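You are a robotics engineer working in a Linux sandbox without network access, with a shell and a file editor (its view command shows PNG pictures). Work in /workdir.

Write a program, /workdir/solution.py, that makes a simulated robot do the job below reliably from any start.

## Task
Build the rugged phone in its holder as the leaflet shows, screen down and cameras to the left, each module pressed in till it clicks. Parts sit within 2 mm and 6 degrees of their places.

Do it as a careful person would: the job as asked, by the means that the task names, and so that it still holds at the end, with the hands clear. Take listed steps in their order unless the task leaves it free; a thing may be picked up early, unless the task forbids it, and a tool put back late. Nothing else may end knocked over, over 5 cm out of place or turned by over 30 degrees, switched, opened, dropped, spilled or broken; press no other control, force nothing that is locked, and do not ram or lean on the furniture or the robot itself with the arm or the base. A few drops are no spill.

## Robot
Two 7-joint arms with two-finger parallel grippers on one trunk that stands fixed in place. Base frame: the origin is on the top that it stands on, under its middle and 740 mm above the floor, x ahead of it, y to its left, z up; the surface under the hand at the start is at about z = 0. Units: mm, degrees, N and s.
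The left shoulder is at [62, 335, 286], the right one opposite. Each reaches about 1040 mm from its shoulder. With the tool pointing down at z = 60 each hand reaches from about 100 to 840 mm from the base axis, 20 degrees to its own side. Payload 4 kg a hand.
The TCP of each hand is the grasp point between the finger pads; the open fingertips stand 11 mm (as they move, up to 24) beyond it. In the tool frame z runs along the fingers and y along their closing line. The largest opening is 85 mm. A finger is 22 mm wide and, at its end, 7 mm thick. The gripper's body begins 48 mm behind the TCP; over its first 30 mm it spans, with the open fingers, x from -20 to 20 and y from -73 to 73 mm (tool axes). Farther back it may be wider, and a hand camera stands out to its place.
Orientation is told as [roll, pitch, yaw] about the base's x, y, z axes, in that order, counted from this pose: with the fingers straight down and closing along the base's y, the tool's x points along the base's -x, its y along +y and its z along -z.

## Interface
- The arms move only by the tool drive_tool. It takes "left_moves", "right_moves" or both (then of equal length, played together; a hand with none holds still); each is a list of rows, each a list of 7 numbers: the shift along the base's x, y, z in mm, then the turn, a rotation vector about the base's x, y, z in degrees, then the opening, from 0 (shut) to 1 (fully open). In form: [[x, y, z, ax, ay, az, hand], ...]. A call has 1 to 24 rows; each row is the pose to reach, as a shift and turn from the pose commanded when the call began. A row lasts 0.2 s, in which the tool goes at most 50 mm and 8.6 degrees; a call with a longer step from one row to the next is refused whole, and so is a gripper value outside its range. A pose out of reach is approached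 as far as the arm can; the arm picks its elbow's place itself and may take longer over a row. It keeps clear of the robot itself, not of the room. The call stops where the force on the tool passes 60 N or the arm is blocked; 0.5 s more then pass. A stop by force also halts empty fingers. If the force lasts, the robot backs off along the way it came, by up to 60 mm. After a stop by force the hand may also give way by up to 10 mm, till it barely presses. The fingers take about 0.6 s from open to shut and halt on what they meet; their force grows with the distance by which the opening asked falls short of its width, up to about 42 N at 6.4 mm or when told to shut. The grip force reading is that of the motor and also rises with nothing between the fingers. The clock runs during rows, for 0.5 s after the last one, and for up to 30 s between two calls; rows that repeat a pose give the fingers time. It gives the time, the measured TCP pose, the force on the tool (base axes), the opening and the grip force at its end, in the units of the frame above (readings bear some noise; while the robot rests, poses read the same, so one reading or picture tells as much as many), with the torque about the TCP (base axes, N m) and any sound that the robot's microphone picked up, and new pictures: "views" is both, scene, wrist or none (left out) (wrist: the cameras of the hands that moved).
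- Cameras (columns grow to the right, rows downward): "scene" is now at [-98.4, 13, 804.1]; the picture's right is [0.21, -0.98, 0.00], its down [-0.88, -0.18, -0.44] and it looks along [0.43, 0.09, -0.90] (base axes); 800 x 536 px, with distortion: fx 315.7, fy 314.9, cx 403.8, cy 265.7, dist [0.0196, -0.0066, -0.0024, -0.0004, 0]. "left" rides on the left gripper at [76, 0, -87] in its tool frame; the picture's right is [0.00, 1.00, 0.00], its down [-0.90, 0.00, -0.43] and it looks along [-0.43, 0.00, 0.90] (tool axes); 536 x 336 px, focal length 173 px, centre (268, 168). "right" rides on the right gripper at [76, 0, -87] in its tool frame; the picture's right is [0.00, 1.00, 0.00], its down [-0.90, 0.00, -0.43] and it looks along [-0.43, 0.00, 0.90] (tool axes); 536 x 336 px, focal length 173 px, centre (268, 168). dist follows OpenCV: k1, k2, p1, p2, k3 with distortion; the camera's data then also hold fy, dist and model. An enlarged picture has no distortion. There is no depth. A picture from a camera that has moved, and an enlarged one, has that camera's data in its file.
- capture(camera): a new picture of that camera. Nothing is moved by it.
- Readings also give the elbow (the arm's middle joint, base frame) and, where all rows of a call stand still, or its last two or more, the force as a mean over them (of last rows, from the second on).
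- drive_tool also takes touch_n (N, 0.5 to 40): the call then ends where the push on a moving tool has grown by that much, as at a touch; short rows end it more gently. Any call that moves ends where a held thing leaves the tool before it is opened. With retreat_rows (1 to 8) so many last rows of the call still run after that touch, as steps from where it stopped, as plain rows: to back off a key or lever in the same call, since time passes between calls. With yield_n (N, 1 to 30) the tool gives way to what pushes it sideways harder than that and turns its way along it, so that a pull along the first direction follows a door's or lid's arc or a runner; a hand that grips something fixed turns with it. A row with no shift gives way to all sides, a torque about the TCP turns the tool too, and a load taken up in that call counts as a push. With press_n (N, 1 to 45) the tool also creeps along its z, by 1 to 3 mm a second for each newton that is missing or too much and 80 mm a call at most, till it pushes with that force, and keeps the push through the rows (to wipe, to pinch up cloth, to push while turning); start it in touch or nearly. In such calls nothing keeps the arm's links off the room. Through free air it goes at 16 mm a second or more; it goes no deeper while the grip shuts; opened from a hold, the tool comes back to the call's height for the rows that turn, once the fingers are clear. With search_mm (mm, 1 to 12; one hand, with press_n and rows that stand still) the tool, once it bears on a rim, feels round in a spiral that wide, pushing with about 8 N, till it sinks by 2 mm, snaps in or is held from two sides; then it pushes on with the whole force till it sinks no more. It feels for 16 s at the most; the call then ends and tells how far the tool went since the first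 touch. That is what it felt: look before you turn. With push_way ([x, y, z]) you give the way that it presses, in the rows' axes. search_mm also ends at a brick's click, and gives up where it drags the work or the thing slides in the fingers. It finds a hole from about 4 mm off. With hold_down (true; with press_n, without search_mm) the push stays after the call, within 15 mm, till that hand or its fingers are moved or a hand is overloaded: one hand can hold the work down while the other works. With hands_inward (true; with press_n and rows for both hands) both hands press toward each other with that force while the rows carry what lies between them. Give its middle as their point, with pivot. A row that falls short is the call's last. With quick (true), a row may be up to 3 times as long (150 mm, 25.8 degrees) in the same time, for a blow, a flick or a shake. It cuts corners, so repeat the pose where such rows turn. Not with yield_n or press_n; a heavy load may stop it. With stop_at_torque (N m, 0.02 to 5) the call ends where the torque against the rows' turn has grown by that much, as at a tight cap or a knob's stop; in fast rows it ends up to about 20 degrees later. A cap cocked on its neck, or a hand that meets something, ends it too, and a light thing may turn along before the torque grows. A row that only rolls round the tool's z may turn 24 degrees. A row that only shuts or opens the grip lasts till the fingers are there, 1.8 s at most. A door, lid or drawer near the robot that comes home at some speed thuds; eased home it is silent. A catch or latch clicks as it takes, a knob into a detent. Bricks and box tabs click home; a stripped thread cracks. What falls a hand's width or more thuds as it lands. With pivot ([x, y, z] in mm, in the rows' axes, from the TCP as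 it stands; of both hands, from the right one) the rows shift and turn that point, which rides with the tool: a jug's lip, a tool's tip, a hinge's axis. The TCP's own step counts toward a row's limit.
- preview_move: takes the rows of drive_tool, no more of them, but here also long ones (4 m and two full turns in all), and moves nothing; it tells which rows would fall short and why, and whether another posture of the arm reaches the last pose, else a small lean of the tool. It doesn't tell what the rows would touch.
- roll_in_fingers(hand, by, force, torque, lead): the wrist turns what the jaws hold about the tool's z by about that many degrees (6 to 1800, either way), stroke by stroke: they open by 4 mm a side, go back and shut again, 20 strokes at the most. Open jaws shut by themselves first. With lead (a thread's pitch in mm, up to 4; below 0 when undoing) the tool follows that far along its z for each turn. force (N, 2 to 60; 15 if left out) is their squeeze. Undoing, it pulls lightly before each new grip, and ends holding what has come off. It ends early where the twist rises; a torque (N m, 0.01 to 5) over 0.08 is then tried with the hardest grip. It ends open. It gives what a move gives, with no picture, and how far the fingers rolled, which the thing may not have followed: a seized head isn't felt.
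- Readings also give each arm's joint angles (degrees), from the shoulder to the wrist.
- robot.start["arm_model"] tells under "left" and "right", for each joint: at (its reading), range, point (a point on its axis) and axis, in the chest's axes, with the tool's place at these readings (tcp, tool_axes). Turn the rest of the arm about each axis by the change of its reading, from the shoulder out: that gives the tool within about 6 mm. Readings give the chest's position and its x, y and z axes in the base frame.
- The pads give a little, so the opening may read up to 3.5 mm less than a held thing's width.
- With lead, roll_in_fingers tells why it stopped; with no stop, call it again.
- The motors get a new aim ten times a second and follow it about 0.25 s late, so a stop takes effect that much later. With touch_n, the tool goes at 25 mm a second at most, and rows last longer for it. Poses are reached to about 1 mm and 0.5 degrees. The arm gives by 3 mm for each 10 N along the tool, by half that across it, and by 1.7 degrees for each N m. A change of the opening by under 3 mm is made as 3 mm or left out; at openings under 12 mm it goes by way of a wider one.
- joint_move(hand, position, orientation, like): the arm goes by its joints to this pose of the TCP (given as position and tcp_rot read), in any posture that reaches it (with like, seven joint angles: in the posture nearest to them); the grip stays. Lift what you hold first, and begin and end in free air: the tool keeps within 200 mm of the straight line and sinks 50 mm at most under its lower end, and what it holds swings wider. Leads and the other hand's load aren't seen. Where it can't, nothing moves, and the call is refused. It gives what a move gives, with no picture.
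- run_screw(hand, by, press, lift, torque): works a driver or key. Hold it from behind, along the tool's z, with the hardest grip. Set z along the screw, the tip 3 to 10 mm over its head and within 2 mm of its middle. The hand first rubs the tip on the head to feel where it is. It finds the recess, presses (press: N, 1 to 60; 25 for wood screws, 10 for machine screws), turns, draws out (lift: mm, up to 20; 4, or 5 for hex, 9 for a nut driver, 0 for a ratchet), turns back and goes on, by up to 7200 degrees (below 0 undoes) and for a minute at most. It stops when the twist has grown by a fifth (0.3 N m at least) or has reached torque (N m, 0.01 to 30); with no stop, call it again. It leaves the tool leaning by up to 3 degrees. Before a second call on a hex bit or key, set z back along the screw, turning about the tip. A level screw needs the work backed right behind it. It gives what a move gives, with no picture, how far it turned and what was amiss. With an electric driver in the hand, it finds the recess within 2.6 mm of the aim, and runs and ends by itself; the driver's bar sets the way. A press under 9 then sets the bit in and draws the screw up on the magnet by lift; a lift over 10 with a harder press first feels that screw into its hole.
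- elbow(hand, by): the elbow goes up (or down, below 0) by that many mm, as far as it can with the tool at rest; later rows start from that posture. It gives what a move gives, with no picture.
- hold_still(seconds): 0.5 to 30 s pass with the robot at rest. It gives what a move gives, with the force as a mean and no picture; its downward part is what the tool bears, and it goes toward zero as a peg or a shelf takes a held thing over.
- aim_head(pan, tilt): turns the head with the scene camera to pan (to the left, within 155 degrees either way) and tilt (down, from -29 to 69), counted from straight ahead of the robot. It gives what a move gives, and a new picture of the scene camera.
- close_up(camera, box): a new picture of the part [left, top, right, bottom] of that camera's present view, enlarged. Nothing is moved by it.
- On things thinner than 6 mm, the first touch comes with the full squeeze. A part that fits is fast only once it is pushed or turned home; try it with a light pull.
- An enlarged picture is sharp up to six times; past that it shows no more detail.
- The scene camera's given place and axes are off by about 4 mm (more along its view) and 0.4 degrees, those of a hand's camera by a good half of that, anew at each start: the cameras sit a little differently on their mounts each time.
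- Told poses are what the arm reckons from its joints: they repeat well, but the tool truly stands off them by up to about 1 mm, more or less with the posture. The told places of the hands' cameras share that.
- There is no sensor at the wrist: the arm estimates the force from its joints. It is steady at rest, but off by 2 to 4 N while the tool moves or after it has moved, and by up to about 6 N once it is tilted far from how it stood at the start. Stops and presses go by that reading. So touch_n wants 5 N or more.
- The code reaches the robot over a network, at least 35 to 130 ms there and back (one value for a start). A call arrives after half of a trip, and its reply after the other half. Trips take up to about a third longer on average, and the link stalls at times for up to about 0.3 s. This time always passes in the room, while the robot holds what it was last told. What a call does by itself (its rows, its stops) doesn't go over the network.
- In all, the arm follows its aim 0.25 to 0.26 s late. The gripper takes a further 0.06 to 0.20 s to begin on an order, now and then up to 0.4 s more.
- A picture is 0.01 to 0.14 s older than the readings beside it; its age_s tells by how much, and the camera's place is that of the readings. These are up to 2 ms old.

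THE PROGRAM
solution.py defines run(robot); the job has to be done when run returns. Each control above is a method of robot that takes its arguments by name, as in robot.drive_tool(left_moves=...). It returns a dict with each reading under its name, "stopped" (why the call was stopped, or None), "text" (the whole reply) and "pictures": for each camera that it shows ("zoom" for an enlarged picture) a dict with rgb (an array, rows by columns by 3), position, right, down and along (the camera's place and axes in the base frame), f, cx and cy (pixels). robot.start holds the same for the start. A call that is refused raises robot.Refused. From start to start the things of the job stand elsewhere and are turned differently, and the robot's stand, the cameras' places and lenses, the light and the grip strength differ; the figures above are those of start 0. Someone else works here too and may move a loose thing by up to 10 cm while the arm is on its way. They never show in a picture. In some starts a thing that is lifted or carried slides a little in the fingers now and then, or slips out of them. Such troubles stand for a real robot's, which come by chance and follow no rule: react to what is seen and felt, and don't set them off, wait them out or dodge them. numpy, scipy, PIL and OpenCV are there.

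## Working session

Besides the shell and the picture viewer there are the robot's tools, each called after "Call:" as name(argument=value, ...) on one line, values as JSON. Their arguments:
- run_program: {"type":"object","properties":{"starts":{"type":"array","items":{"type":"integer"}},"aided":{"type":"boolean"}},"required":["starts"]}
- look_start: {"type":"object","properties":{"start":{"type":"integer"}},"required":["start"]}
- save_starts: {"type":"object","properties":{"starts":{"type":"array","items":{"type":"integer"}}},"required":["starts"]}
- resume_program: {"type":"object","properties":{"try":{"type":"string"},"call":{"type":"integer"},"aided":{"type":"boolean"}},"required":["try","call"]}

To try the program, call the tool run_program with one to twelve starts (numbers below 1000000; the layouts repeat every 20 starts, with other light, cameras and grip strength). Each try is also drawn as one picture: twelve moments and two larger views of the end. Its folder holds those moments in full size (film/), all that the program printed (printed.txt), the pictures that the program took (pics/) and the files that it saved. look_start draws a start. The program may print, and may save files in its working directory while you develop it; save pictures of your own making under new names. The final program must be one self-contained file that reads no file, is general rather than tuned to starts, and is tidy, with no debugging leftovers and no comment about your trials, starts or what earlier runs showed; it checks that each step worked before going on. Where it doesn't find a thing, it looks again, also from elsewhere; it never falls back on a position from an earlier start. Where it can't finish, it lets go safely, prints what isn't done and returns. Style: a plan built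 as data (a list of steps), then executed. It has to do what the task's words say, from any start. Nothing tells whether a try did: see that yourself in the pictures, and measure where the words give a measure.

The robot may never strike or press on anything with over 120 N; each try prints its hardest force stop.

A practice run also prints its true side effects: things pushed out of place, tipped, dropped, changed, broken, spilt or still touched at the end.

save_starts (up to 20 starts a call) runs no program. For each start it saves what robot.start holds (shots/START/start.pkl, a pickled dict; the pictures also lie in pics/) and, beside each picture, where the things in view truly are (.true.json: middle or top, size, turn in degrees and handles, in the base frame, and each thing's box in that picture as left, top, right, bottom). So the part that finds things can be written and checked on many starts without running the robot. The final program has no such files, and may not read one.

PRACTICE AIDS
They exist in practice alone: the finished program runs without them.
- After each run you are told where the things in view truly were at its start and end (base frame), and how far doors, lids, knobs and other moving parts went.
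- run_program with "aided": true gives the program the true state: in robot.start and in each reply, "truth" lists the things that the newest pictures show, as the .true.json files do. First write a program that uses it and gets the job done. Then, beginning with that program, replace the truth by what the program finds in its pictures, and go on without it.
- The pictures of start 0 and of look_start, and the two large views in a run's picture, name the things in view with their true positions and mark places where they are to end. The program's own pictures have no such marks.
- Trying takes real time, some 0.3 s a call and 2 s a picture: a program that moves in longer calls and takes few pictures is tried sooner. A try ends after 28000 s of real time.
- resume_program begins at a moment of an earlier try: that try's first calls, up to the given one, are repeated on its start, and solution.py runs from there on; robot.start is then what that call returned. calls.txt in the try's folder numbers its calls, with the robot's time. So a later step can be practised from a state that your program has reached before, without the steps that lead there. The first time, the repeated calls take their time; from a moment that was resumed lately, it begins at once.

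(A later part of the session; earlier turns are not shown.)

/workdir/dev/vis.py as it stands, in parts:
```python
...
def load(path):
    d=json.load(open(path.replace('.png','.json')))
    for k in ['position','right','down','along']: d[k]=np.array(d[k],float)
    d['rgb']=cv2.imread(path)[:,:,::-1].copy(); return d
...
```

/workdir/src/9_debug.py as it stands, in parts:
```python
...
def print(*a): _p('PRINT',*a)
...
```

```bash
cd /workdir && cat src/7_job.py src/9_debug.py
```

```text
# ---------------------------------------------------------------- the table

TABLE_CENTRE, TABLE_REACH = np.array([300.0, 90.0]), np.array([300.0, 600.0])
WIDE_TILE, FINE_TILE, NEAR_TILE = (600, 800), (150, 250), (125, 125)
SEARCH_HEIGHT, SEARCH_REACH = 300.0, np.array([120.0, 120.0])
HOVER, STEP_BACK = 18.0, 45.0
GOOD_SUPPORT = 0.6


def stepped_back(pose, by=STEP_BACK):
    """The tool drawn back so that its camera is nearly over what was under the fingers."""
    return pose.shifted(-by * pose.R[:, 0] * (1, 1, 0))


@dataclass(frozen=True)
class Grasp:
    """A hand on a loose part."""
    arm: Arm
    hold: Hold
    flip: float
    tool: Pose              # in the frame of the part
    opening: float          # on the way down


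class Table:
    """What is known of the things on the table, and how to get at them."""

    def __init__(self, arms):
        self.arms = arms
        self.mats, self.stands, self.places = [], {}, {}
        self.phone = None
        self.built = moved(FACES["holder"], (0, 0, -BED_HEIGHT))

    def seat_of(self, step):
        return self.phone @ Pose(step.seat)

    def relief(self, centre):
        return Relief([*[(pose, [face]) for pose, face in self.mats],
                       *[(pose, stand_faces(name)) for name, pose in self.stands.items()],
                       (self.phone, self.built),
                       *[(pose, FACES[name]) for name, pose in self.places.items()]], centre)

    def like_phone(self, model, pose):
        """Of the poses in which a part looks the same, the one that is turned most like the phone."""
        return pose @ Pose.level(0, 0, 0, wrap(pose.yaw - self.phone.yaw, model.symmetry) + self.phone.yaw - pose.yaw)

    # ---- finding things

    def nearest_arms(self, point):
        return sorted(self.arms, key=lambda arm: np.linalg.norm(arm.shoulder[:2] - point[:2]))

    def is_taken(self, point):
        """Whether a loose thing is known to lie there."""
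        return any(np.all(np.abs(pose.inverse().apply(point)[:2]) < MODELS[name].half)
                   for name, pose in self.places.items())

    def hits(self, names, areas):
        """The places that look like these things, the likeliest first. An area is pictures, centre and reach."""
        found = [(score, name, pose) for name in names for views, centre, reach in areas
                 for score, pose in candidates(MODELS[name], views,
                                               np.r_[centre, 0 if name in ("holder", "cover") else STAND_HEIGHT], reach)]
        return [(name, pose) for score, name, pose in sorted(found, key=lambda hit: -hit[0]) if score > 0.3]

    def note(self, names, areas):
        for name, pose in self.hits(names, areas):
            if name not in self.places and not self.is_taken(pose.p):
                self.places[name] = pose

    def halves(self, tile):
        """Each half of the table, as its arm sees it from high up."""
        for arm in self.arms:
            arm.park()
        reach = TABLE_REACH * (1, 0.62)
        centres = [TABLE_CENTRE + (0, np.sign(arm.shoulder[1])) * (TABLE_REACH - reach) for arm in self.arms]
        return [(arm.scan(centre, reach, tile), centre, reach) for arm, centre in zip(self.arms, centres)]

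    def survey(self):
        halves = self.halves(WIDE_TILE)
        self.note(["holder", "frame", "cover"], halves)
        self.mats = blue_mats([view for views, *_ in halves for view in views], TABLE_CENTRE, TABLE_REACH)
        boxes = [(pose.p[:2], np.abs(pose.R[:2, :2]) @ face.half) for pose, face in self.mats]
        self.note([step.part for step in PLAN if step.part not in ("frame", "cover")],
                  [(self.nearest_arms(centre)[0].scan(centre, reach, FINE_TILE), centre, reach) for centre, reach in boxes])
        if "holder" not in self.places:
            self.note(["holder"], self.halves(FINE_TILE))
        if "holder" not in self.places:
            raise Trouble("the holder is not to be seen")
        holder = self.places.pop("holder")
        self.phone = Pose.level(*holder.p[:2], BED_HEIGHT, wrap(holder.yaw + 90, 180) - 90)
        self.stands = dict(self.places)

    def bring(self, arm, pose):
        """Takes an empty hand to a pose, with the other arm out of the way."""
        for other in self.arms:
            if other is not arm:
                other.park()
        if np.linalg.norm(arm.aim.p - pose.p) > 1.5 * STEP_BACK or (arm.aim.R.T @ pose.R)[0, 0] < 0.9:
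            arm.travel(arm.within_reach(at_height(pose, max(pose.p[2], TRAVEL_HEIGHT))))
        arm.go(arm.within_reach(pose))

    def look_down_on(self, point, choice):
        """Pictures of what is round a point, from well above it."""
        views = [(arm, stepped_back(tool_pose((*point[:2], SEARCH_HEIGHT), yaw), 40))
                 for arm in self.arms for yaw in range(0, 360, 30)]
        arm, vantage = sorted(views, key=lambda view: self.awkwardness(*view))[3 * choice]
        self.bring(arm, vantage)
        arm.set_opening(FULL_OPENING)
        return arm.scan(point[:2], SEARCH_REACH, NEAR_TILE), point[:2], SEARCH_REACH

    def sightings(self, step, near):
        """Where a part may be: round where it last was, then anywhere, then round there from elsewhere."""
        for choice in range(3):
            close = near is not None and choice != 1
            areas = [self.look_down_on(near, choice)] if close else self.halves(FINE_TILE)
            poses = [pose for _, pose in self.hits([step.part], areas) if not self.is_taken(pose.p)]
            yield from poses[:3]

    # ---- choosing a hand

    def awkwardness(self, arm, pose):
        """How much a pose leans, strains the wrist, or nears the robot's columns and the leaflet."""
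        reached = arm.within_reach(pose)
        lean = np.linalg.norm(turn_vector(reached.R.T @ pose.R))
        radius, _, _, twist = arm.polar(reached)[:4]
        hand = reached.apply([(95, 0, -87), *[(30 * i, 65 * j, -60) for i in SIGNS for j in SIGNS]])
        links = np.linspace(arm.shoulder, arm.shoulder + arm.wrist(reached), 12)
        columns = np.array([other.shoulder[:2] for other in self.arms] + [(0, 0)])
        to_columns = np.linalg.norm(hand[:, None, :2] - columns, axis=2).min()
        to_mast = np.linalg.norm(links[:, :2], axis=1).min()
        behind = self.phone.inverse().apply(hand)[:, 1].max()
        return (5 * lean + abs(radius - 430) / 50 + abs(twist - 180) / 60 + max(0, abs(twist - 180) - 135)
                + 3 * max(0, 70 - to_columns) + 3 * max(0, 100 - to_mast) + max(0, behind - 130))

    def best_grasp(self, step, part, arms, failed):
        """The grasp that gets the fingertips well down the part's sides, in an easy posture at both ends."""
        seat, options = self.seat_of(step), []
        round_part, round_seat = self.relief(part.p), self.relief(seat.p)
        for arm, hold, flip in product(arms, step.holds, (0, 180)):
            ends = [pose @ hold.grasp(flip) for pose in (part, seat)]
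            strain = sum(self.awkwardness(arm, end) + 0.5 * self.awkwardness(arm, stepped_back(up(end, HOVER)))
                         for end in ends) + 20 * (hold is not step.holds[0]) + 15 * failed.count(hold)
            usual = arm.within_reach(ends[0])
            for gap in (10, 6, 3.5):
                soles = finger_soles(hold.width, hold.width + gap)
                for offset in (0, -3, 3, -6, 6, -9, 9, -12, 12):
                    tool = usual @ Pose((offset, 0, 0))
                    rise = max(0, -round_part.clearance(tool.apply(soles)))
                    tool = part.inverse() @ up(tool, rise)
                    fall = max(1.1, -round_seat.clearance((seat @ tool).apply(soles)))
                    lack = max(0, 3.5 - (hold.bite - rise))
                    cost = strain + 25 * lack + 3 * rise + 2 * fall + 0.08 * offset ** 2 + 50 / gap
                    options.append((cost, Grasp(arm, hold, flip, tool, hold.width + gap)))
        return min(options, key=lambda option: option[0])[1]

    # ---- close looks

    def inspect(self, step, grasp, guess):
        """The pose of a loose part, from two close looks. The hand ends over it."""
        arm, model, tool = grasp.arm, step.model, grasp.hold.grasp(grasp.flip)
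        guess = Pose.level(*guess.p, guess.yaw)
        relief = self.relief(guess.p)
        height = max(guess.p[2], relief.under(guess.apply(grid(np.arange(-70, 71, 3), 2))).max() - 10) + HOVER
        self.bring(arm, stepped_back(at_height(guess, height + 8) @ tool))
        arm.set_opening(grasp.hold.width + 10)
        views = [arm.look(model.corners(guess, 14))]
        fine = max(0.35, model.size / 70)
        turns = np.linspace(-10, 10, 5) * min(1, 30 / model.radius) if model.symmetry > 1 else np.zeros(1)
        score, pose = search(model, views, guess.p, 14, guess.yaw + turns, fine)[0]
        self.log("first", step, arm, views, pose, score)
        if score < 0.4:
            raise Missing("it is not where it was seen")
        arm.go(arm.within_reach(at_height(pose, height) @ tool))
        views.append(arm.look(model.corners(pose, 14)))
        pose, support = fit_anyhow(model, pose, views, 20)
        self.log("second", step, arm, views, pose, support)
        if support < GOOD_SUPPORT or relief.clearance(pose.apply(model.footprint(0.3))) < -2.8:
            raise Missing("what lies there is something else")
        stand = self.stands.get(step.part)
        on_stand = stand is not None and np.linalg.norm(stand.p - pose.p) < 6 and pose.tilt < 5
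        if on_stand:
            pose = self.stands[step.part] = levelled(pose, (0, 0, model.level), views[1], stand.p[2])
        elif np.radians(pose.tilt) * model.radius < 0.8:
            heights = relief.under(pose.apply(model.footprint()))
            foot = heights[np.abs(heights - pose.p[2]).argmin()]
            pose = levelled(pose, (0, 0, model.level), views[1], foot if abs(foot - pose.p[2]) < 2 else pose.p[2])
        return pose

    def sight_phone(self, arm, step, tool, load=()):
        """Measures the phone with two looks, of which the second is from this pose of the tool."""
        phone = Model(self.built)
        outline = self.phone.apply([(80 * i, 35 * j, z) for i in SIGNS for j in SIGNS for z in (0, 14)])
        views = []
        for pose in (stepped_back(tool), tool):
            arm.go(arm.within_reach(pose))
            views.append(arm.look(outline, load))
        pose = self.phone
        if step is PLAN[0]:
            found = search(MODELS["holder"], views[:1], up(pose, -BED_HEIGHT).p, 12, pose.yaw + np.linspace(-4, 4, 9), 1)
            pose = up(found[0][1], BED_HEIGHT)
        pose, _ = fit_level(phone, pose, views[0], 3, (1, 1, 0.6, 0.3, 0.3, 1))
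        pose, support = fit_height(phone, pose, views, 2, (1, 1, 1, 0.3, 0.3, 1))
        self.log("phone", step, arm, views, pose, support, model=phone)
        if support < GOOD_SUPPORT:
            raise Trouble("the phone does not look as it should")
        self.phone = levelled(pose, step.seat, views[0], BED_HEIGHT)

    def log(self, *args, **more):
        pass


class Missing(Trouble):
    """A part is not where it was thought to be."""


# ---------------------------------------------------------------- fitting a part

ATTEMPTS = 12
RELEASE_HEIGHT, PROUD = 1.5, 1.0
ON_SEAT, NEAR_SEAT = 1.3, 5.0
PRESS_DEPTHS = (3, 6, 9, 12, 15, 18, 21, 24, 27)
PRESS_LIMIT = 47.0


class Fitting:
    """The work on one step of the plan."""

    def __init__(self, table, step):
        self.table, self.step, self.model = table, step, step.model
        self.guess = table.places.pop(step.part, None)
        self.last_seen = self.guess and self.guess.p
        self.sightings = None
        self.grasp = self.held = None
        self.failed_holds, self.nudges = [], 0

    @property
    def arm(self):
        return self.grasp.arm

    @property
    def seat(self):
        return self.table.seat_of(self.step)

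    def carry_out(self):
        for _ in range(ATTEMPTS):
            if self.guess is None:
                self.look_again()
            try:
                return self.attempt()
            except Trouble as trouble:
                print(f"{self.step.title}: {trouble}")
                if isinstance(trouble, Missing):
                    self.guess = None
                self.free_hand()
        raise Trouble("it could not be fitted")

    def look_again(self):
        self.sightings = self.sightings or self.table.sightings(self.step, self.last_seen)
        self.guess = next(self.sightings, None)
        if self.guess is None:
            raise Trouble("it is not to be seen")

    def attempt(self):
        part = self.locate()
        if self.model.gap(part, self.seat) > NEAR_SEAT or part.tilt > 15 or self.nudges >= 2:
            self.nudges = 0
            self.pick(part)
            self.carry()
            part = self.look_at_seat()
        while self.model.gap(part, self.seat) > ON_SEAT:
            if self.nudges >= 2:
                raise Trouble("it lies beside its seat")
            self.nudge(part)
            part = self.look_at_seat()
        self.press()
        self.table.built += moved(self.model.faces, self.step.seat)

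    def locate(self):
        """Chooses a grasp and measures the part with the hand turned that way."""
        table, step = self.table, self.step
        part = table.like_phone(self.model, self.guess)
        self.grasp = table.best_grasp(step, part, table.arms, self.failed_holds)
        if self.model.radius > 60 and self.model.gap(part, self.seat) > 100:
            over_seat = up(self.seat, HOVER) @ self.grasp.hold.grasp(self.grasp.flip)
            table.bring(self.arm, stepped_back(over_seat))
            self.arm.set_opening(FULL_OPENING)
            table.sight_phone(self.arm, step, over_seat)
        for _ in range(2):
            planned = self.grasp
            part = table.inspect(step, planned, part)
            self.guess, self.last_seen, self.sightings = part, part.p, None
            self.grasp = table.best_grasp(step, part, [self.arm], self.failed_holds)
            if (self.grasp.hold, self.grasp.flip) == (planned.hold, planned.flip):
                break
        return part

    # ---- from where it lies to its seat

    def pick(self, part):
        """Grips the part and lifts it."""
        arm, hold, opening = self.arm, self.grasp.hold, self.grasp.opening
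        tool = part @ self.grasp.tool
        above = tool.shifted(part.R[:, 2] * (self.model.top + 5))
        arm.go(arm.within_reach(at_height(above, max(above.p[2], arm.aim.p[2]))), opening)
        arm.go(above)
        arm.go(tool, touch_n=12)
        if self.table.relief(part.p).clearance(tool.apply(finger_soles(hold.width, opening))) < 1.2:
            sag = tip_reach(hold.width) - tip_reach(opening)
            floor = arm.feel_down(up(tool, -sag - 1.5))
            tool = at_height(tool, max(tool.p[2], floor + sag + 0.4))
            arm.drive([tool] * 2)
        arm.settle(tool)
        arm.set_opening(hold.width - 4)
        self.table.log("gripped", self.step, arm, extra=(part.inverse() @ arm.pose, hold.closing, opening))
        if not arm.holds(hold.width):
            self.failed_holds.append(hold)
            raise Trouble("the fingers missed it")
        held = arm.pose.inverse() @ part
        roll = np.degrees(np.arcsin(held.R[1, 2]))
        self.held = Pose(held.p, turn((-roll, 0, 0)) @ held.R)
        arm.go(arm.within_reach(up(tool, max(self.seat.p[2] + HOVER - part.p[2], 14))), stride=15)

    def look_in_hand(self):
        """Measures the part between the fingers. Returns how far it has moved there."""
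        arm, before = self.arm, self.held
        if not arm.holds(self.grasp.hold.width):
            raise Trouble("it slipped out of the fingers")
        view = arm.look(self.model.corners(arm.pose @ before, 10))
        held, support = fit_in_hand(self.model, before, view, (0, 0, tip_reach(arm.opening)))
        self.table.log("in hand", self.step, arm, [view], view.tool @ held, support, before.inverse() @ held)
        if support < GOOD_SUPPORT - 0.1:
            raise Trouble("it cannot be made out between the fingers")
        self.held = held
        return np.linalg.norm(self.model.corners(held) - self.model.corners(before), axis=1).mean()

    def over(self, place, height=HOVER):
        """The tool's pose for holding the part over a place."""
        return self.arm.within_reach(up(place, height) @ self.held.inverse())

    def lowest_over(self, place):
        """The lowest pose over a place at which the fingers can open."""
        width = self.grasp.hold.width
        soles = self.over(place, 0).apply(finger_soles(width, width + 5))
        return self.over(place, max(RELEASE_HEIGHT, 0.4 - self.table.relief(place.p).clearance(soles)))

    def carry(self):
        """Takes the part over its seat, measures both, and lets go just above the seat."""
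        arm, model = self.arm, self.model
        if model.radius <= 60:
            load = [(self.held @ Pose((0, 0, model.top / 2)), np.r_[model.half, model.top / 2] + 1.5)]
            self.table.sight_phone(arm, self.step, self.over(self.seat), load)
        for _ in range(4):
            arm.go(self.over(self.seat))
            self.look_in_hand()
            release = self.lowest_over(self.seat)
            arm.go(up(release, 5))
            arm.go(release, stride=2.5)
            arm.settle(release)
            self.table.log("down", self.step, arm, extra=(release.inverse() @ arm.pose, release.p[2] - self.over(self.seat, 0).p[2]))
            if self.look_in_hand() < 0.7:
                break
        self.let_go(self.seat)

    def let_go(self, place):
        self.arm.set_opening(self.grasp.hold.width + 5)
        self.held, self.guess, self.last_seen = None, place, place.p
        self.arm.go(self.arm.within_reach(up(self.arm.aim, HOVER - 2)), stride=8)

    def free_hand(self):
        """After a trouble, sets down what is still held and lifts the hand clear."""
        arm = self.arm
        if self.held is not None and arm.holds(self.grasp.hold.width):
            place = self.table.stands.get(self.step.part, self.guess)
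            try:
                arm.go(arm.within_reach(at_height(arm.aim, max(arm.aim.p[2], self.over(self.seat).p[2]))))
                arm.go(at_height(self.over(place), arm.aim.p[2]))
                arm.go(self.lowest_over(place), touch_n=10)
            except Trouble as trouble:
                print(f"{self.step.title}: {trouble}")
            if arm.holds(self.grasp.hold.width):
                return self.let_go(arm.pose @ self.held)
        if self.held is not None:
            self.held, self.guess, self.last_seen = None, None, arm.pose.p
            self.failed_holds.append(self.grasp.hold)
        if arm.opening_aim > 0:
            arm.set_opening(self.grasp.opening)
        arm.go(arm.within_reach(at_height(arm.aim, max(arm.aim.p[2], 85))), stride=10)

    # ---- on the seat

    def look_at_seat(self):
        """The pose of the part on its seat, or on the rim round it."""
        model, middle = self.model, (0, 0, self.model.level)
        view = self.arm.look(model.corners(self.seat, 6))
        resting = up(self.seat, PROUD if self.step.clicks else 0)
        pose, support = fit_level(model, resting, view, 4.5, (1, 1, 0.4, 2, 2, 3))
        pose = slid_to_height(pose, middle, view, resting.p[2] + model.level)
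        self.table.log("seated", self.step, self.arm, [view], pose, support, self.seat.inverse() @ pose)
        if support < GOOD_SUPPORT or model.gap(pose, self.seat) > NEAR_SEAT:
            raise Trouble("it has not landed on its seat")
        return pose

    def touching(self, part):
        """The tool with its shut fingertips on the point that is pressed."""
        poses = [Pose.level(*part.p, part.yaw) @ self.step.holds[0].tool(self.step.press, 0, flip) for flip in (0, 180)]
        return self.arm.within_reach(min(poses, key=lambda pose: self.table.awkwardness(self.arm, pose)
                                         - 10 * pose.R[:, 0] @ self.arm.aim.R[:, 0]))

    def nudge(self, part):
        """Drags the part from the rim onto its seat with a light touch."""
        arm, start = self.arm, self.touching(part)
        end = at_height(self.seat, part.p[2]) @ Pose.level(*part.p, part.yaw).inverse() @ start
        self.nudges += 1
        arm.go(arm.within_reach(up(start, 12)), 0)
        arm.go(up(start, -2.5), stride=4)
        arm.go(up(end, -2.5), stride=0.8)
        arm.go(arm.within_reach(up(end, 12)), stride=5)
        arm.go(arm.within_reach(up(end, HOVER)), 30)

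    def press(self):
        """Presses the part with the shut fingertips, harder and harder, till it clicks."""
        arm, touch = self.arm, self.touching(self.seat)
        arm.go(arm.within_reach(up(touch, 12)), 0)
        arm.go(up(touch, 3))
        rest, last = arm.push, not self.step.clicks
        for depth in PRESS_DEPTHS[0 if self.step.clicks else 1:]:
            arm.drive([up(touch, -depth)] * 2)
            self.table.log("press", self.step, arm, extra=(touch.inverse() @ arm.pose, arm.push - rest))
            if last or arm.push - rest > PRESS_LIMIT:
                break
            last = arm.clicked
        arm.go(arm.within_reach(up(touch, 12)), stride=5)
        if self.step.clicks and not arm.clicked:
            self.nudges += 1
            raise Trouble("it did not click")


def run(robot):
    arms, to_do = [Arm(robot, side) for side in ("left", "right")], list(PLAN)
    table = Table(arms)
    try:
        for arm in arms:
            arm.park()
            arm.calibrate()
        table.survey()
        while to_do:
            for arm in arms:
                arm.clicked = False
            Fitting(table, to_do[0]).carry_out()
            to_do.pop(0)
    except Trouble as trouble:
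        print(f"Stopped at the {to_do[0].title}: {trouble}. Not fitted:", ", ".join(step.title for step in to_do))
    for arm in arms:
        arm.park()


# ---- DEBUG
import pickle, time as _time, traceback as _tb
np.set_printoptions(precision=2, suppress=True, linewidth=200)
_F=open('log.txt','w'); _T0=_time.time(); _PRESS=[]; _CALLS=[0]
def _p(*a):
    if _PRESS: _F.write('\n'); _PRESS.clear()
    _F.write(' '.join(map(str,a))+'\n'); _F.flush()
_print=print
def print(*a): _p('PRINT',*a)
def _pack(v): return dict(png=cv2.imencode('.png',v.rgb)[1],f=v.f,cx=v.centre[0],cy=v.centre[1],p=v.camera.p,R=v.camera.R,blinds=[(b.p,b.R,h) for b,h in v.blinds])
def _s(x):
    if isinstance(x,Pose):
        r=turn_vector(x.R); return '[%.2f %.2f %.2f | %.1f %.1f %.1f]'%(*x.p,*r) if np.linalg.norm(r)<90 else '[%.2f %.2f %.2f | t%.1f]'%(*x.p,180-x.tilt)
    if isinstance(x,tuple): return ' '.join(map(_s,x))
    if isinstance(x,float): return '%.2f'%x
    return str(x)
def _log(self,tag,step,arm,views=(),pose=None,support=None,extra=None,model=None):
    r=arm.reading
    if tag=='press':
        _F.write(('%s press [%.1f %.1f] '%(step.part,*extra[0].p[:2]) if _PRESS[-1:]!=[step.part] else '')+'%.1f:%.0f%s '%(extra[0].p[2],extra[1],r.get('heard') or '')); _PRESS.append(step.part); return
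    _p(f"{r['time_s']:.0f}",step.part,tag,arm.side[0],
       '' if pose is None else '(%.1f %.1f %.2f y%.1f t%.1f) s=%.2f'%(*pose.p,pose.yaw,pose.tilt,support),'' if extra is None else _s(extra),
       '' if views else 'w%.1f g%.0f F%s'%(arm.opening,r[arm.side+'_finger_force'],np.round(r[arm.side+'_wrist_force']).astype(int)))
    if views:
        with open('views.pkl','ab') as f:
            pickle.dump(dict(t=r['time_s'],tag=tag,part=step.part,side=arm.side,views=[_pack(v) for v in views],p=pose.p,R=pose.R,support=support,tool=(views[-1].tool.p,views[-1].tool.R),opening=arm.opening,faces=[tuple(vars(x).values()) for x in (model or step.model).faces]),f)
Table.log=_log
_survey=Table.survey
def _survey2(self):
    _survey(self)
    _p('survey',round(_time.time()-_T0),'phone',_s(self.phone),len(self.mats),len(self.places),{n:(*np.round(p.p[:2]).astype(int).tolist(),round(p.yaw)) for n,p in self.places.items()})
Table.survey=_survey2
_hits=Table.hits
def _hits2(self,names,areas):
    with open('scans.pkl','ab') as f: pickle.dump(dict(names=names,areas=[([_pack(v) for v in V],c,r) for V,c,r in areas]),f)
    out=_hits(self,names,areas)
    if len(names)==1: _p('HITS',names[0],[(*np.round(p.p[:2]).astype(int).tolist(),round(p.yaw)) for n,p in out[:5]])
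    return out
Table.hits=_hits2
_P=lambda x:(x.p,x.R)
_init=Fitting.__init__
def _init2(self,table,step):
    pickle.dump(dict(call=_CALLS[0],phone=_P(table.phone),places={n:_P(x) for n,x in table.places.items()},stands={n:_P(x) for n,x in table.stands.items()},
        mats=[(_P(p),tuple(vars(f).values())) for p,f in table.mats],start={k:v for k,v in table.arms[0].robot.start.items()},
        arms=[dict(aim=_P(a.aim),mount=_P(a.mount),opening_aim=a.opening_aim,told={k:_P(v) for k,v in a.told_mounts.items()},parked=a.parked,reading={k:v for k,v in a.reading.items() if k!='pictures'}) for a in table.arms]),open(f'state_{step.part}.pkl','wb'))
    _p('==',step.part,'call',_CALLS[0],'real',round(_time.time()-_T0))
    _init(self,table,step)
Fitting.__init__=_init2
RESUME=None
_run=run
def run(robot):
    state=None
    if RESUME:
        state=pickle.load(open(RESUME[0],'rb')); _CALLS[0]=state['call']
        k=[s.part for s in PLAN].index(RESUME[1]); done=[s.part for s in PLAN[:k]]
        def restore(self):
            Arm.park=_park
            self.phone=Pose(*state['phone']); self.places={n:Pose(*x) for n,x in state['places'].items()}; self.stands={n:Pose(*x) for n,x in state['stands'].items()}
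            self.mats=[(Pose(*p),Face(*f)) for p,f in state['mats']]
            for a,d in zip(self.arms,state['arms']):
                a.aim=Pose(*d['aim']); a.mount=Pose(*d['mount']); a.opening_aim=d['opening_aim']; a.told_mounts={k:Pose(*v) for k,v in d['told'].items()}; a.parked=d['parked']; a.reading=d['reading']
            for s in PLAN[:k]: self.built+=moved(s.model.faces,s.seat)
        Table.survey=restore; _park=Arm.park; Arm.park=Arm.calibrate=lambda self:None
        _co=Fitting.carry_out
        Fitting.__init__=lambda self,table,step: setattr(self,'step',step) if step.part in done else _init2(self,table,step)
        Fitting.carry_out=lambda self: None if self.step.part in done else _co(self)
    class Spy:
        start=state['start'] if state else robot.start
        def __getattr__(self,k):
            v=getattr(robot,k)
            if k=='Refused' or not callable(v): return v
            def call(**a):
                _CALLS[0]+=1
                try: r=v(**a)
                except robot.Refused as e:
                    _p('REFUSED',k,str(e)[:200]); raise
                names=[f.name for f in _tb.extract_stack()]
                if k=='preview_move': return r
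                if r.get('stopped') or 'reach' in r['text'] or 'short' in r['text']: _p('STOPPED',r.get('time_s'),k,names[-6:-1],str(r['stopped'])[:70] if r['stopped'] else r['text'].split('\n')[-1][:200],[np.round(r[h+'_position']) for h in('left','right') if r[h+'_position'][2]<300])
                if r.get('heard') and (r['heard']!='snap' or 'press' not in names): _p('HEARD',r['heard'],'call',_CALLS[0],names[-5:-1])
                return r
            return call
    _run(Spy()); _p('END real',round(_time.time()-_T0))
```

```bash
cd /workdir && cat dev/sum.py dev/lib.py dev/show.py dev/layouts.py; grep -h "STOPPED" runs/0{11,12,13,14,15,16,17}*/log.txt | grep -v "touch" | cut -c1-220 | uniq | head -40; ls runs/017_start0 shots shots/0 shots/0/pics pics
```

```text
"""sum.py RUNPREFIX: anomalies per run"""
import sys,glob,re
for d in sorted(sum([glob.glob(f'/workdir/runs/{a}*') for a in sys.argv[1:]],[])):
    L=open(d+'/log.txt').read().split('\n'); parts=[l.split()[1] for l in L if l.startswith('== ')]
    snaps=sum('snap' in l for l in L)
    print('##',d.split('/')[-1],len(parts),'parts',snaps,'snaps',[l for l in L if l.startswith('END')] or 'NO END')
    seen={}
    for l in L:
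        if l.startswith('== '): seen={}
        show=l.startswith(('PRINT','STOPPED','HEARD','REFUSED','HITS','DROP'))
        m=re.search(r'\[(\S+) (\S+) (\S+) \| (\S+) (\S+) (\S+)\]',l); s=re.search(r's=(\S+)',l)
        if m and (' in hand ' in l or ' seated ' in l):
            v=[abs(float(x)) for x in m.groups()]
            show|=max(v[:2])>(1.5 if ' in hand ' in l else 1.1) or max(v[3:])>3.5
        if s and float(s.group(1))<0.62 and ' first ' not in l: show=True
        if l.startswith('survey') and ' 2 20 {' not in l: l=l[:l.index('{')]; show=True
        if 'left the tool' in l:
            if l.startswith('PRINT'): continue
            l='SLIP '+l.split()[1]+' '+l[l.index('['):l.index(']')+1].replace("'",'')+l[l.rindex('[array'):]
        l=l.split(' Not fitted')[0].replace("'",'').replace('array','')
        key=re.sub(r'[-\d.]+','',l)[:60]; seen[key]=seen.get(key,0)+1
        if show and seen[key]<=3: print('  ',l[:150])
import glob,pickle,sys
for _f in sorted(glob.glob('/workdir/src/[0-4]_*.py')): exec(compile(open(_f).read(),_f,'exec'))
from vis import save,mont
np.set_printoptions(precision=2, suppress=True, linewidth=170)
def toldcam(p): return Pose(p['position'],np.c_[p['right'],p['down'],p['along']])
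def toolof(p): return Pose(p['tcp'],p['R'])
def overlay(v,P,scale=1,col=(255,0,255)):
    im=cv2.resize(v.rgb,None,fx=scale,fy=scale,interpolation=cv2.INTER_CUBIC)
    for q in v.project(P)*scale:
        if abs(q).max()<5000: cv2.circle(im,(int((q[0]-.5)*16),int((q[1]-.5)*16)),14,col,-1,cv2.LINE_AA,4)
    return im
def mounts(S):
    M={}
    for h in('left','right'):
        F=S['fingers_'+h]; told=toolof(F[0]).inverse()@toldcam(F[0])
        V=[View(p,told) for p in F]
        M[h],sup=calibrate_mount(V,[p['w'] for p in F])
        d=told.inverse()@M[h]
        print(h,'told',told.p,'fit',M[h].p,turn_vector(d.R),sup)
    return M
def unpack(d): return View(d,Pose(d['p'],d['R']),None,[(Pose(p,R),h) for p,R,h in d['blinds']])
def unpack2(d): return View(dict(d,rgb=cv2.imdecode(d['png'],1)),Pose(d['p'],d['R']),None,[(Pose(p,R),h) for p,R,h in d['blinds']])
def records(run,name='views.pkl'):
    path=glob.glob(f'/workdir/runs/{run}*/{name}')[0]; out=[]
    with open(path,'rb') as f:
        while True:
            try: out.append(pickle.load(f))
            except EOFError: return out
def crop(v,im,P,scale,m=14):
    q=v.project(P)*scale; lo=np.clip(q.min(0)-m*scale,0,None).astype(int); hi=(q.max(0)+m*scale).astype(int)
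    return im[lo[1]:hi[1],lo[0]:hi[0]]
from lib import *
run=sys.argv[1]; ims=[];names=[]
R=records(run); S=int(sys.argv[2])
for spec in sys.argv[3:]:
    part,tag,*opt=spec.split(':')
    for r in R:
        if part in(r['part'],'*') and r['tag'].startswith(tag):
            m=Model([Face(*f) for f in r['faces']]) if r['tag']=='phone' else MODELS[r['part']]; pose=Pose(r['p'],r['R'])
            for v in map(unpack2,r['views'][-1:] if 'l' in opt else r['views']):
                try: P=pose.apply(visible_edges(m,pose,v)[0])
                except Trouble: P=pose.apply(m.edges[0])
                im=overlay(v,P if 'n' not in opt else P[:0],2)
                if 'f' not in opt: im=crop(v,im,m.corners(pose),2,22)
                k=S/max(im.shape[:2]); ims.append(cv2.resize(im,None,fx=k,fy=k,interpolation=cv2.INTER_AREA if k<1 else cv2.INTER_CUBIC)); names.append(f"{r['part']} {r['tag']} {r['support']:.2f}")
mont(ims,min(len(ims),max(1,1500//S)),'../pics/a.png',names)
import json, numpy as np
def truth(s):
    T={}
    for c in ['scene','left','right']:
        d=json.load(open(f'/workdir/shots/{s}/pics/000_{c}.true.json'))
        for t in d['things']: T[t['name']]=np.array([*t['centre'][:2],t['yaw']])
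    return T
def fit(A,B):
    a=A.mean(0);b=B.mean(0);H=(A-a).T@(B-b)
    th=np.arctan2(H[0,1]-H[1,0],H[0,0]+H[1,1]);R=np.array([[np.cos(th),-np.sin(th)],[np.sin(th),np.cos(th)]])
    return R,b-R@a,np.degrees(th)
LM=['antenna block','card module','charge board','copper shield','earpiece','fingerprint reader','large camera','loudspeaker','medium camera','red power link','small camera','vibration coin motor']
RM=['main board','phone cell','charging coil','orange bridge ribbon','camera window','orange finger grip']
def full():
    T=[truth(s) for s in range(20)]
    T[0]['orange finger grip']=np.array([350,-291,-88.])
    for G in (LM,RM):
        M={n:T[0][n] for n in G if n in T[0]}
        for it in range(3):
            acc={}
            for t in T:
                c=[n for n in M if n in t]
                R,o,th=fit(np.array([t[n][:2] for n in c]),np.array([M[n][:2] for n in c]))
                for n in G:
                    if n in t: acc.setdefault(n,[]).append([*(R@t[n][:2]+o),t[n][2]+th])
            M={n:np.mean(v,0) for n,v in acc.items()}
        for t in T:
            c=[n for n in M if n in t]
            R,o,th=fit(np.array([M[n][:2] for n in c]),np.array([t[n][:2] for n in c]))
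            for n in G: t[n]=np.array([*(R@M[n][:2]+o),M[n][2]+th])
    return T
if __name__=='__main__':
    T=full()
    for s,t in enumerate(T):
        o=[]
        for n,p in t.items():
            dl=np.hypot(p[0]-60,p[1]-330);dr=np.hypot(p[0]-60,p[1]+330)
            own=dl if n in LM else dr
            if own<245: o.append(f"{n.split()[0] if n.split()[0] not in('orange','red') else n.split()[-1]}:{dl:.0f}/{dr:.0f}"+('!!' if max(dl,dr)>720 else ''))
        print(s,' '.join(o))
STOPPED drive_tool stopped in row 4 (left hand): the held thing left the tool; the commanded pose is now the measured one | stopped in row 4 (left hand): the held thing left the tool; the commanded pose is now the measur
STOPPED drive_tool stopped in row 2 (right hand): the held thing left the tool; the commanded pose is now the measured one | stopped in row 2 (right hand): the held thing left the tool; the commanded pose is now the meas
STOPPED drive_tool stopped in row 4 (right hand): the held thing left the tool; the commanded pose is now the measured one | stopped in row 4 (right hand): the held thing left the tool; the commanded pose is now the meas
STOPPED drive_tool stopped in row 5 (right hand): the held thing left the tool; the commanded pose is now the measured one | stopped in row 5 (right hand): the held thing left the tool; the commanded pose is now the meas
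STOPPED drive_tool stopped in row 1 (left hand): the force on the tool passed its limit at 89 N (the readings are from after the stop); the commanded pose is now the measured one | stopped in row 1 (left hand): the force
STOPPED 672.0 drive_tool ['inspect', 'bring', 'travel', 'go', 'drive'] head pan, tilt: [11.9, 63.6] [array([165., 304., 131.])]
STOPPED 673.8 drive_tool ['inspect', 'bring', 'travel', 'go', 'drive'] head pan, tilt: [11.9, 63.6] [array([164., 305., 132.])]
STOPPED 675.7 drive_tool ['inspect', 'bring', 'travel', 'go', 'drive'] head pan, tilt: [11.9, 63.6] [array([164., 304., 132.])]
STOPPED 677.5 drive_tool ['inspect', 'bring', 'travel', 'go', 'drive'] head pan, tilt: [11.9, 63.6] [array([164., 304., 132.])]
STOPPED 679.4 drive_tool ['inspect', 'bring', 'travel', 'go', 'drive'] head pan, tilt: [11.9, 63.6] [array([164., 304., 132.])]
STOPPED 681.2 drive_tool ['inspect', 'bring', 'travel', 'go', 'drive'] head pan, tilt: [11.9, 63.6] [array([164., 304., 132.])]
STOPPED 683.1 drive_tool ['inspect', 'bring', 'travel', 'go', 'drive'] head pan, tilt: [11.9, 63.6] [array([164., 304., 132.])]
STOPPED 684.9 drive_tool ['inspect', 'bring', 'travel', 'go', 'drive'] head pan, tilt: [11.9, 63.6] [array([164., 304., 132.])]
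STOPPED 686.8 drive_tool ['inspect', 'bring', 'travel', 'go', 'drive'] head pan, tilt: [11.9, 63.6] [array([164., 304., 132.])]
STOPPED 688.6 drive_tool ['inspect', 'bring', 'travel', 'go', 'drive'] head pan, tilt: [11.9, 63.6] [array([164., 304., 132.])]
STOPPED 690.5 drive_tool ['inspect', 'bring', 'travel', 'go', 'drive'] head pan, tilt: [11.9, 63.6] [array([164., 304., 132.])]
STOPPED 692.4 drive_tool ['inspect', 'bring', 'travel', 'go', 'drive'] head pan, tilt: [11.9, 63.6] [array([164., 304., 132.])]
STOPPED 176.1 drive_tool ['attempt', 'carry', 'sight_phone', 'go', 'drive'] stopped in row 5 (left hand): the held thing left the tool; the comman [array([331., 413.,  67.])]
STOPPED 509.4 drive_tool ['attempt', 'carry', 'sight_phone', 'go', 'drive'] stopped in row 3 (left hand): the held thing left the tool; the comman [array([339., 231.,  70.])]
STOPPED 817.3 drive_tool ['attempt', 'carry', 'sight_phone', 'go', 'drive'] stopped in row 9 (left hand): the held thing left the tool; the comman [array([265., 156.,  71.])]
STOPPED 940.5 drive_tool ['attempt', 'carry', 'sight_phone', 'go', 'drive'] stopped in row 10 (right hand): the held thing left the tool; the comm [array([359., 156.,  71.])]
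STOPPED 349.8 drive_tool ['inspect', 'bring', 'travel', 'go', 'drive'] head pan, tilt: [-8.1, 66.6] [array([139., 246., 146.])]
STOPPED 351.6 drive_tool ['inspect', 'bring', 'travel', 'go', 'drive'] head pan, tilt: [-8.1, 66.6] [array([138., 246., 146.])]
STOPPED 353.5 drive_tool ['inspect', 'bring', 'travel', 'go', 'drive'] head pan, tilt: [-8.1, 66.6] [array([138., 246., 146.])]
STOPPED 355.3 drive_tool ['inspect', 'bring', 'travel', 'go', 'drive'] head pan, tilt: [-8.1, 66.6] [array([138., 246., 146.])]
STOPPED 357.1 drive_tool ['inspect', 'bring', 'travel', 'go', 'drive'] head pan, tilt: [-8.1, 66.6] [array([138., 246., 146.])]
STOPPED 359.0 drive_tool ['inspect', 'bring', 'travel', 'go', 'drive'] head pan, tilt: [-8.1, 66.6] [array([138., 246., 146.])]
STOPPED 360.8 drive_tool ['inspect', 'bring', 'travel', 'go', 'drive'] head pan, tilt: [-8.1, 66.6] [array([138., 246., 146.])]
STOPPED 362.6 drive_tool ['inspect', 'bring', 'travel', 'go', 'drive'] head pan, tilt: [-8.1, 66.6] [array([138., 246., 146.])]
STOPPED 364.5 drive_tool ['inspect', 'bring', 'travel', 'go', 'drive'] head pan, tilt: [-8.1, 66.6] [array([138., 246., 146.])]
STOPPED 366.3 drive_tool ['inspect', 'bring', 'travel', 'go', 'drive'] head pan, tilt: [-8.1, 66.6] [array([138., 246., 146.])]
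STOPPED 368.1 drive_tool ['inspect', 'bring', 'travel', 'go', 'drive'] head pan, tilt: [-8.1, 66.6] [array([138., 246., 146.])]
STOPPED 369.9 drive_tool ['inspect', 'bring', 'travel', 'go', 'drive'] head pan, tilt: [-8.1, 66.6] [array([138., 246., 146.])]
pics:
a.png
b.png
c.png
d.png
m0.png
m1.png
top.png

runs/017_start0:
calls.txt
film.png
log.txt
printed.txt
scans.pkl
solution.py
state_antenna.pkl
state_board.pkl
state_card.pkl
state_charge.pkl
state_earpiece.pkl
state_frame.pkl
state_medium.pkl
state_motor.pkl
state_shield.pkl
state_small.pkl
state_speaker.pkl
views.pkl

shots:
0
1
10
11
12
13
14
15
16
17
18
19
2
3
4
5
6
7
8
9

shots/0:
pics
start.pkl

shots/0/pics:
000_left.json
000_left.png
000_left.true.json
000_right.json
000_right.png
000_right.true.json
000_scene.json
000_scene.png
000_scene.true.json
```

```bash
cd /workdir && python dev/sum.py 017; grep -A12 "^== antenna" runs/017_start3/log.txt | cut -c1-200; cat runs/017_start0/printed.txt | tail -30 | cut -c1-300
```

```text
## 017_start0 11 parts 9 snaps ['END real 586']
   364 charge in hand r (384.8 -78.2 42.32 y-90.3 t17.5) s=0.70 [-0.29 -0.84 0.35 | -17.6 -0.4 -0.6] 
   369 charge in hand r (383.3 -78.9 32.84 y-89.7 t12.3) s=0.77 [0.07 -2.08 0.80 | -12.3 -0.3 0.4] 
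   370 charge in hand r (386.7 -78.8 41.85 y-90.3 t5.8) s=0.80 [0.03 1.42 0.27 | -5.9 -0.5 -0.6] 
   378 charge seated r (388.8 -79.8 25.00 y-93.6 t0.7) s=0.76 [0.84 3.26 1.00 | -0.6 -0.4 -3.6] 
   385 charge seated r (386.7 -79.0 25.00 y-92.5 t1.9) s=0.69 [0.09 1.19 1.00 | -0.7 1.8 -2.5] 
   392 charge seated r (386.8 -79.1 25.00 y-92.6 t1.7) s=0.70 [0.11 1.32 1.00 | -0.7 1.5 -2.7] 
   PRINT charge board: it lies beside its seat
   PRINT charge board: the fingers missed it
   PRINT charge board: it has not landed on its seat
   PRINT charge board: the fingers missed it
   PRINT charge board: it has not landed on its seat
   PRINT charge board: it has not landed on its seat
   PRINT charge board: the fingers missed it
   REFUSED joint_move it found no way there; nothing moved
   STOPPED 672.0 drive_tool [inspect, bring, travel, go, drive] head pan, tilt: [11.9, 63.6] [([165., 304., 131.])]
   PRINT medium camera: the right arm did not finish a move: out of reach
   REFUSED joint_move it found no way there; nothing moved
   STOPPED 673.8 drive_tool [inspect, bring, travel, go, drive] head pan, tilt: [11.9, 63.6] [([164., 305., 132.])]
   PRINT medium camera: the right arm did not finish a move: out of reach
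   REFUSED joint_move it found no way there; nothing moved
   STOPPED 675.7 drive_tool [inspect, bring, travel, go, drive] head pan, tilt: [11.9, 63.6] [([164., 304., 132.])]
   PRINT medium camera: the right arm did not finish a move: out of reach
   PRINT Stopped at the medium camera: it could not be fitted.
## 017_start1 3 parts 1 snaps ['END real 221']
   SLIP 176.1 [attempt, carry, sight_phone, go, drive][([331., 413.,  67.])]
   HITS earpiece [(332, 502, 83), (341, 500, 172), (212, 532, -85), (264, 470, 78)]
   HITS earpiece [(245, -155, -79), (278, -156, -79), (262, -155, 102), (194, 430, 178)]
   HITS earpiece [(332, 502, 83), (340, 503, 172), (261, 469, 156), (243, 367, 119)]
   PRINT Stopped at the earpiece: it is not to be seen.
## 017_start3 16 parts 14 snaps ['END real 818']
   367 charge in hand l (338.5 122.2 42.57 y-89.7 t4.1) s=0.95 [-0.12 2.55 0.19 | 4.0 -0.5 0.2] 
   SLIP 509.4 [attempt, carry, sight_phone, go, drive][([339., 231.,  70.])]
   HITS small [(339, 230, 8), (305, 248, -8), (333, 112, 0)]
   578 medium in hand l (321.2 231.0 43.98 y-89.6 t4.1) s=0.78 [-0.05 -0.92 0.05 | -4.1 -0.0 0.6] 
   SLIP 817.3 [attempt, carry, sight_phone, go, drive][([265., 156.,  71.])]
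   HITS coil [(269, 144, 95), (343, 213, 88), (312, 118, 0), (307, 213, 91), (307, 232, 0)]
   PRINT charging coil: the fingers missed it
   PRINT charging coil: the fingers missed it
   SLIP 940.5 [attempt, carry, sight_phone, go, drive][([359., 156.,  71.])]
   HITS coil [(309, 118, 0), (451, 259, 175), (305, 212, 88), (340, 216, 87)]
   PRINT charging coil: it is not where it was seen
   PRINT charging coil: what lies there is something else
   PRINT charging coil: what lies there is something else
   HITS coil [(555, -131, 15), (276, -430, 88), (509, -266, 175), (306, 116, 0), (271, -159, 70)]
   PRINT charging coil: it is not where it was seen
   PRINT charging coil: it is not where it was seen
   HITS coil [(339, 214, 88), (308, 121, 0), (304, 215, 91), (311, 152, -180), (449, 258, 176)]
   PRINT charging coil: what lies there is something else
   PRINT Stopped at the charging coil: it could not be fitted.
## 017_start9 7 parts 5 snaps ['END real 343']
   REFUSED joint_move it found no way there; nothing moved
   STOPPED 349.8 drive_tool [inspect, bring, travel, go, drive] head pan, tilt: [-8.1, 66.6] [([139., 246., 146.])]
   PRINT charge board: the right arm did not finish a move: out of reach
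   REFUSED joint_move it found no way there; nothing moved
   STOPPED 351.6 drive_tool [inspect, bring, travel, go, drive] head pan, tilt: [-8.1, 66.6] [([138., 246., 146.])]
   PRINT charge board: the right arm did not finish a move: out of reach
   REFUSED joint_move it found no way there; nothing moved
   STOPPED 353.5 drive_tool [inspect, bring, travel, go, drive] head pan, tilt: [-8.1, 66.6] [([138., 246., 146.])]
   PRINT charge board: the right arm did not finish a move: out of reach
   PRINT Stopped at the charge board: it could not be fitted.
== antenna call 59 real 150
128 antenna first l (431.1 492.2 13.00 y-87.4 t0.0) s=0.89  
130 antenna second l (431.5 491.9 14.27 y-88.3 t1.7) s=0.88  
138 antenna gripped l  [0.02 -0.24 25.80 | t0.0] u 18 w8.0 g30 F[ 0 -1  0]
144 antenna phone l (322.3 180.5 20.61 y-89.9 t0.1) s=0.99  
145 antenna in hand l (340.1 247.9 42.01 y-89.2 t1.3) s=1.00 [0.04 0.02 -0.01 | -1.2 0.1 0.5] 
154 antenna down l  [-0.17 -0.23 -0.21 | 0.0 -0.1 -0.0] 1.50 w8.0 g30 F[ 0 -1 -2]
154 antenna in hand l (339.6 248.5 25.66 y-89.9 t0.8) s=1.00 [-0.03 0.08 0.01 | 0.9 -0.2 -0.1] 
157 antenna seated l (339.2 248.2 25.00 y-90.1 t0.6) s=0.96 [-0.13 -0.23 1.00 | -0.5 -0.3 -0.3] 
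antenna press [0.5 0.6] 0.1:7snap 0.3:16 
== earpiece call 93 real 182
171 earpiece first l (362.1 534.1 13.00 y-90.8 t0.0) s=0.88  
172 earpiece second l (362.5 534.1 13.66 y-89.0 t1.0) s=0.97  
```

View /workdir/pics/top.png

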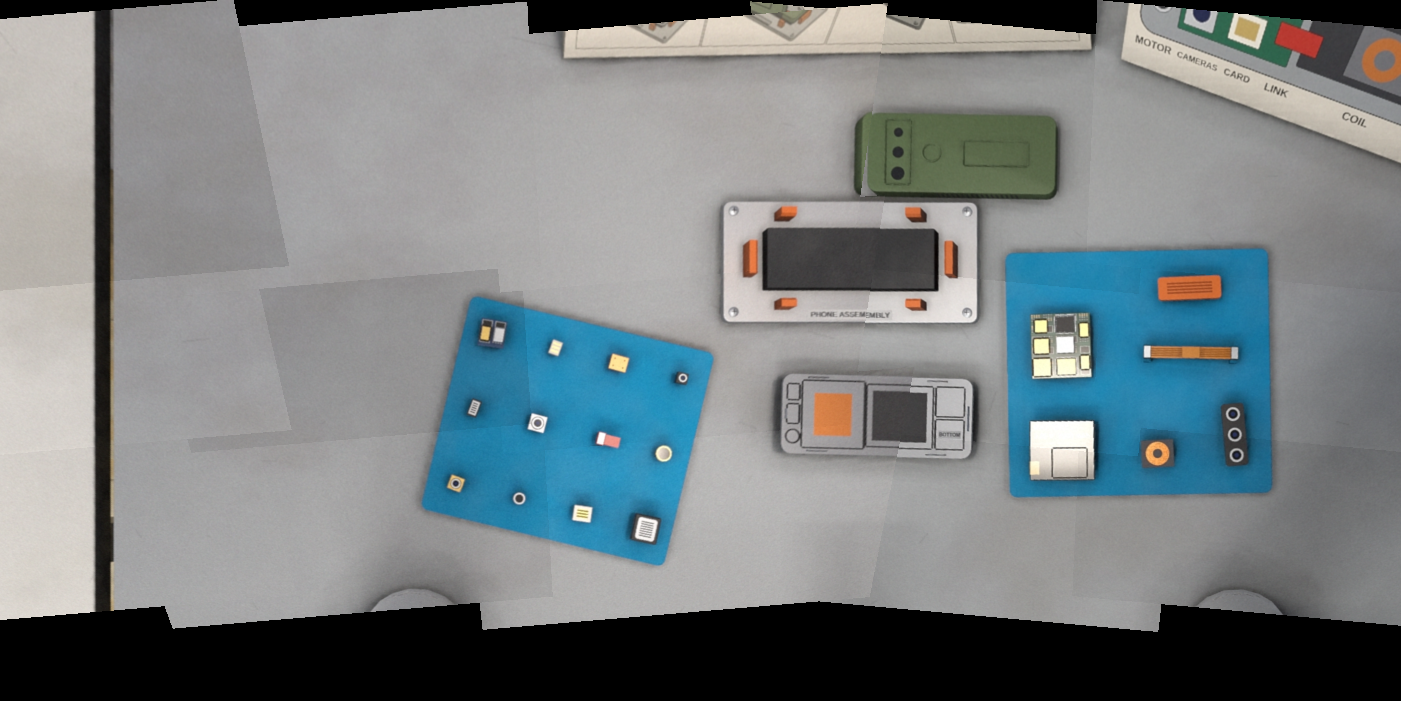

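```bash
cd /workdir/dev && python layouts.py; python show.py 017_start0 480 "charge:second:l" "charge:in hand" "charge:seated" ; python - <<'E'
import pickle
s=pickle.load(open('/workdir/shots/0/start.pkl','rb'))
print(s['arm_model']['left'])
E
```

```text
0 loudspeaker:210/484 card:174/536 large:207/589 medium:138/640 phone:543/213 charging:616/170 link:229/531 ribbon:666/241 camera:679/173 earpiece:200/641 vibration:148/588
1 loudspeaker:132/720 link:209/767!! fingerprint:187/721!! card:166/771!! vibration:208/824!!
2 earpiece:189/644 charge:244/681 card:226/523 large:221/602 medium:140/610 phone:597/173 charging:670/150 ribbon:717/232 camera:734/175!! vibration:181/566
3 camera:457/235
4 vibration:217/666 loudspeaker:229/562 card:217/614 medium:229/718 charging:603/214 camera:657/182
5 phone:616/172 charging:692/171 camera:754/209!!
6 earpiece:186/671 charge:242/713 card:219/552 large:216/632 medium:135/632 phone:612/236 charging:684/221 vibration:174/591 camera:748/244!!
7 loudspeaker:141/752!! card:189/801!! small:223/718 charging:455/240 link:212/777!! camera:517/205 fingerprint:176/733!! vibration:239/850!!
8 loudspeaker:237/537 card:230/589 phone:588/174 charging:664/176 vibration:234/641 camera:724/214!!
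9 screen:448/232 earpiece:140/522 antenna:164/542 charge:113/571 copper:215/517 large:184/490 medium:185/476 charging:699/242 link:236/459 vibration:220/441
10 earpiece:217/691 card:236/572 large:243/653 medium:162/652 phone:638/230 charging:710/225 vibration:196/611
11 vibration:176/599 earpiece:180/680 main:615/243 charge:234/727!! card:222/566 large:214/646 medium:133/635 phone:611/160 charging:687/160 camera:748/200!!
12 loudspeaker:226/689 card:214/731!! medium:227/819!! charging:462/229 camera:525/185 vibration:214/775!!
13 earpiece:210/678 card:238/559 large:239/640 medium:158/638 phone:577/235 charging:617/164 ribbon:698/198 vibration:195/598 camera:667/125 grip:741/242!!
14 vibration:218/811!! loudspeaker:129/713 card:171/761!! small:230/679 link:205/738!! fingerprint:175/693 camera:486/220
15 camera:646/217
16 loudspeaker:228/665 camera:668/229
17 vibration:167/756!! loudspeaker:118/653 card:135/704 large:215/753!! medium:207/808!! small:242/652 link:189/695 fingerprint:180/649 camera:524/217
18 vibration:208/812!! loudspeaker:136/708 card:168/760!! link:213/753!! fingerprint:193/707
19 earpiece:243/720 main:608/230 loudspeaker:243/552 card:212/599 medium:181/695 phone:627/147 charging:701/174 vibration:190/647 camera:757/225!!
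{'at': [21.75, 25.81, -19.08, 79.97, 8.44, 75.61, 138.84], 'range': [[-175.0, 175.0], [-126.0, 126.0], [-175.0, 175.0], [2.0, 145.0], [-175.0, 175.0], [-117.0, 117.0], [-175.0, 175.0]], 'point': [[60.0, 330.0, -128.3], [62.0, 335.0, 0.0], [149.4, 307.0, 189.4], [230.5, 268.1, 379.7], [378.5, 130.3, 328.9], [455.7, 62.7, 302.6], [455.5, 62.5, 135.1]], 'axis': [[0.0, 0.0, -1.0], [0.3706, 0.9288, 0.0], [0.4043, -0.1613, 0.9003], [0.6236, 0.7687, -0.1423], [0.7292, -0.6376, -0.2483], [0.6582, 0.7529, -0.0002], [0.0, -0.0002, -1.0]], 'slides': [False, False, False, False, False, False, False], 'tcp': [455.5, 62.5, -6.9], 'tool_axes': [[-1.0, 0.0, 0.0], [0.0, 1.0, -0.0002], [0.0, -0.0002, -1.0]]}
```

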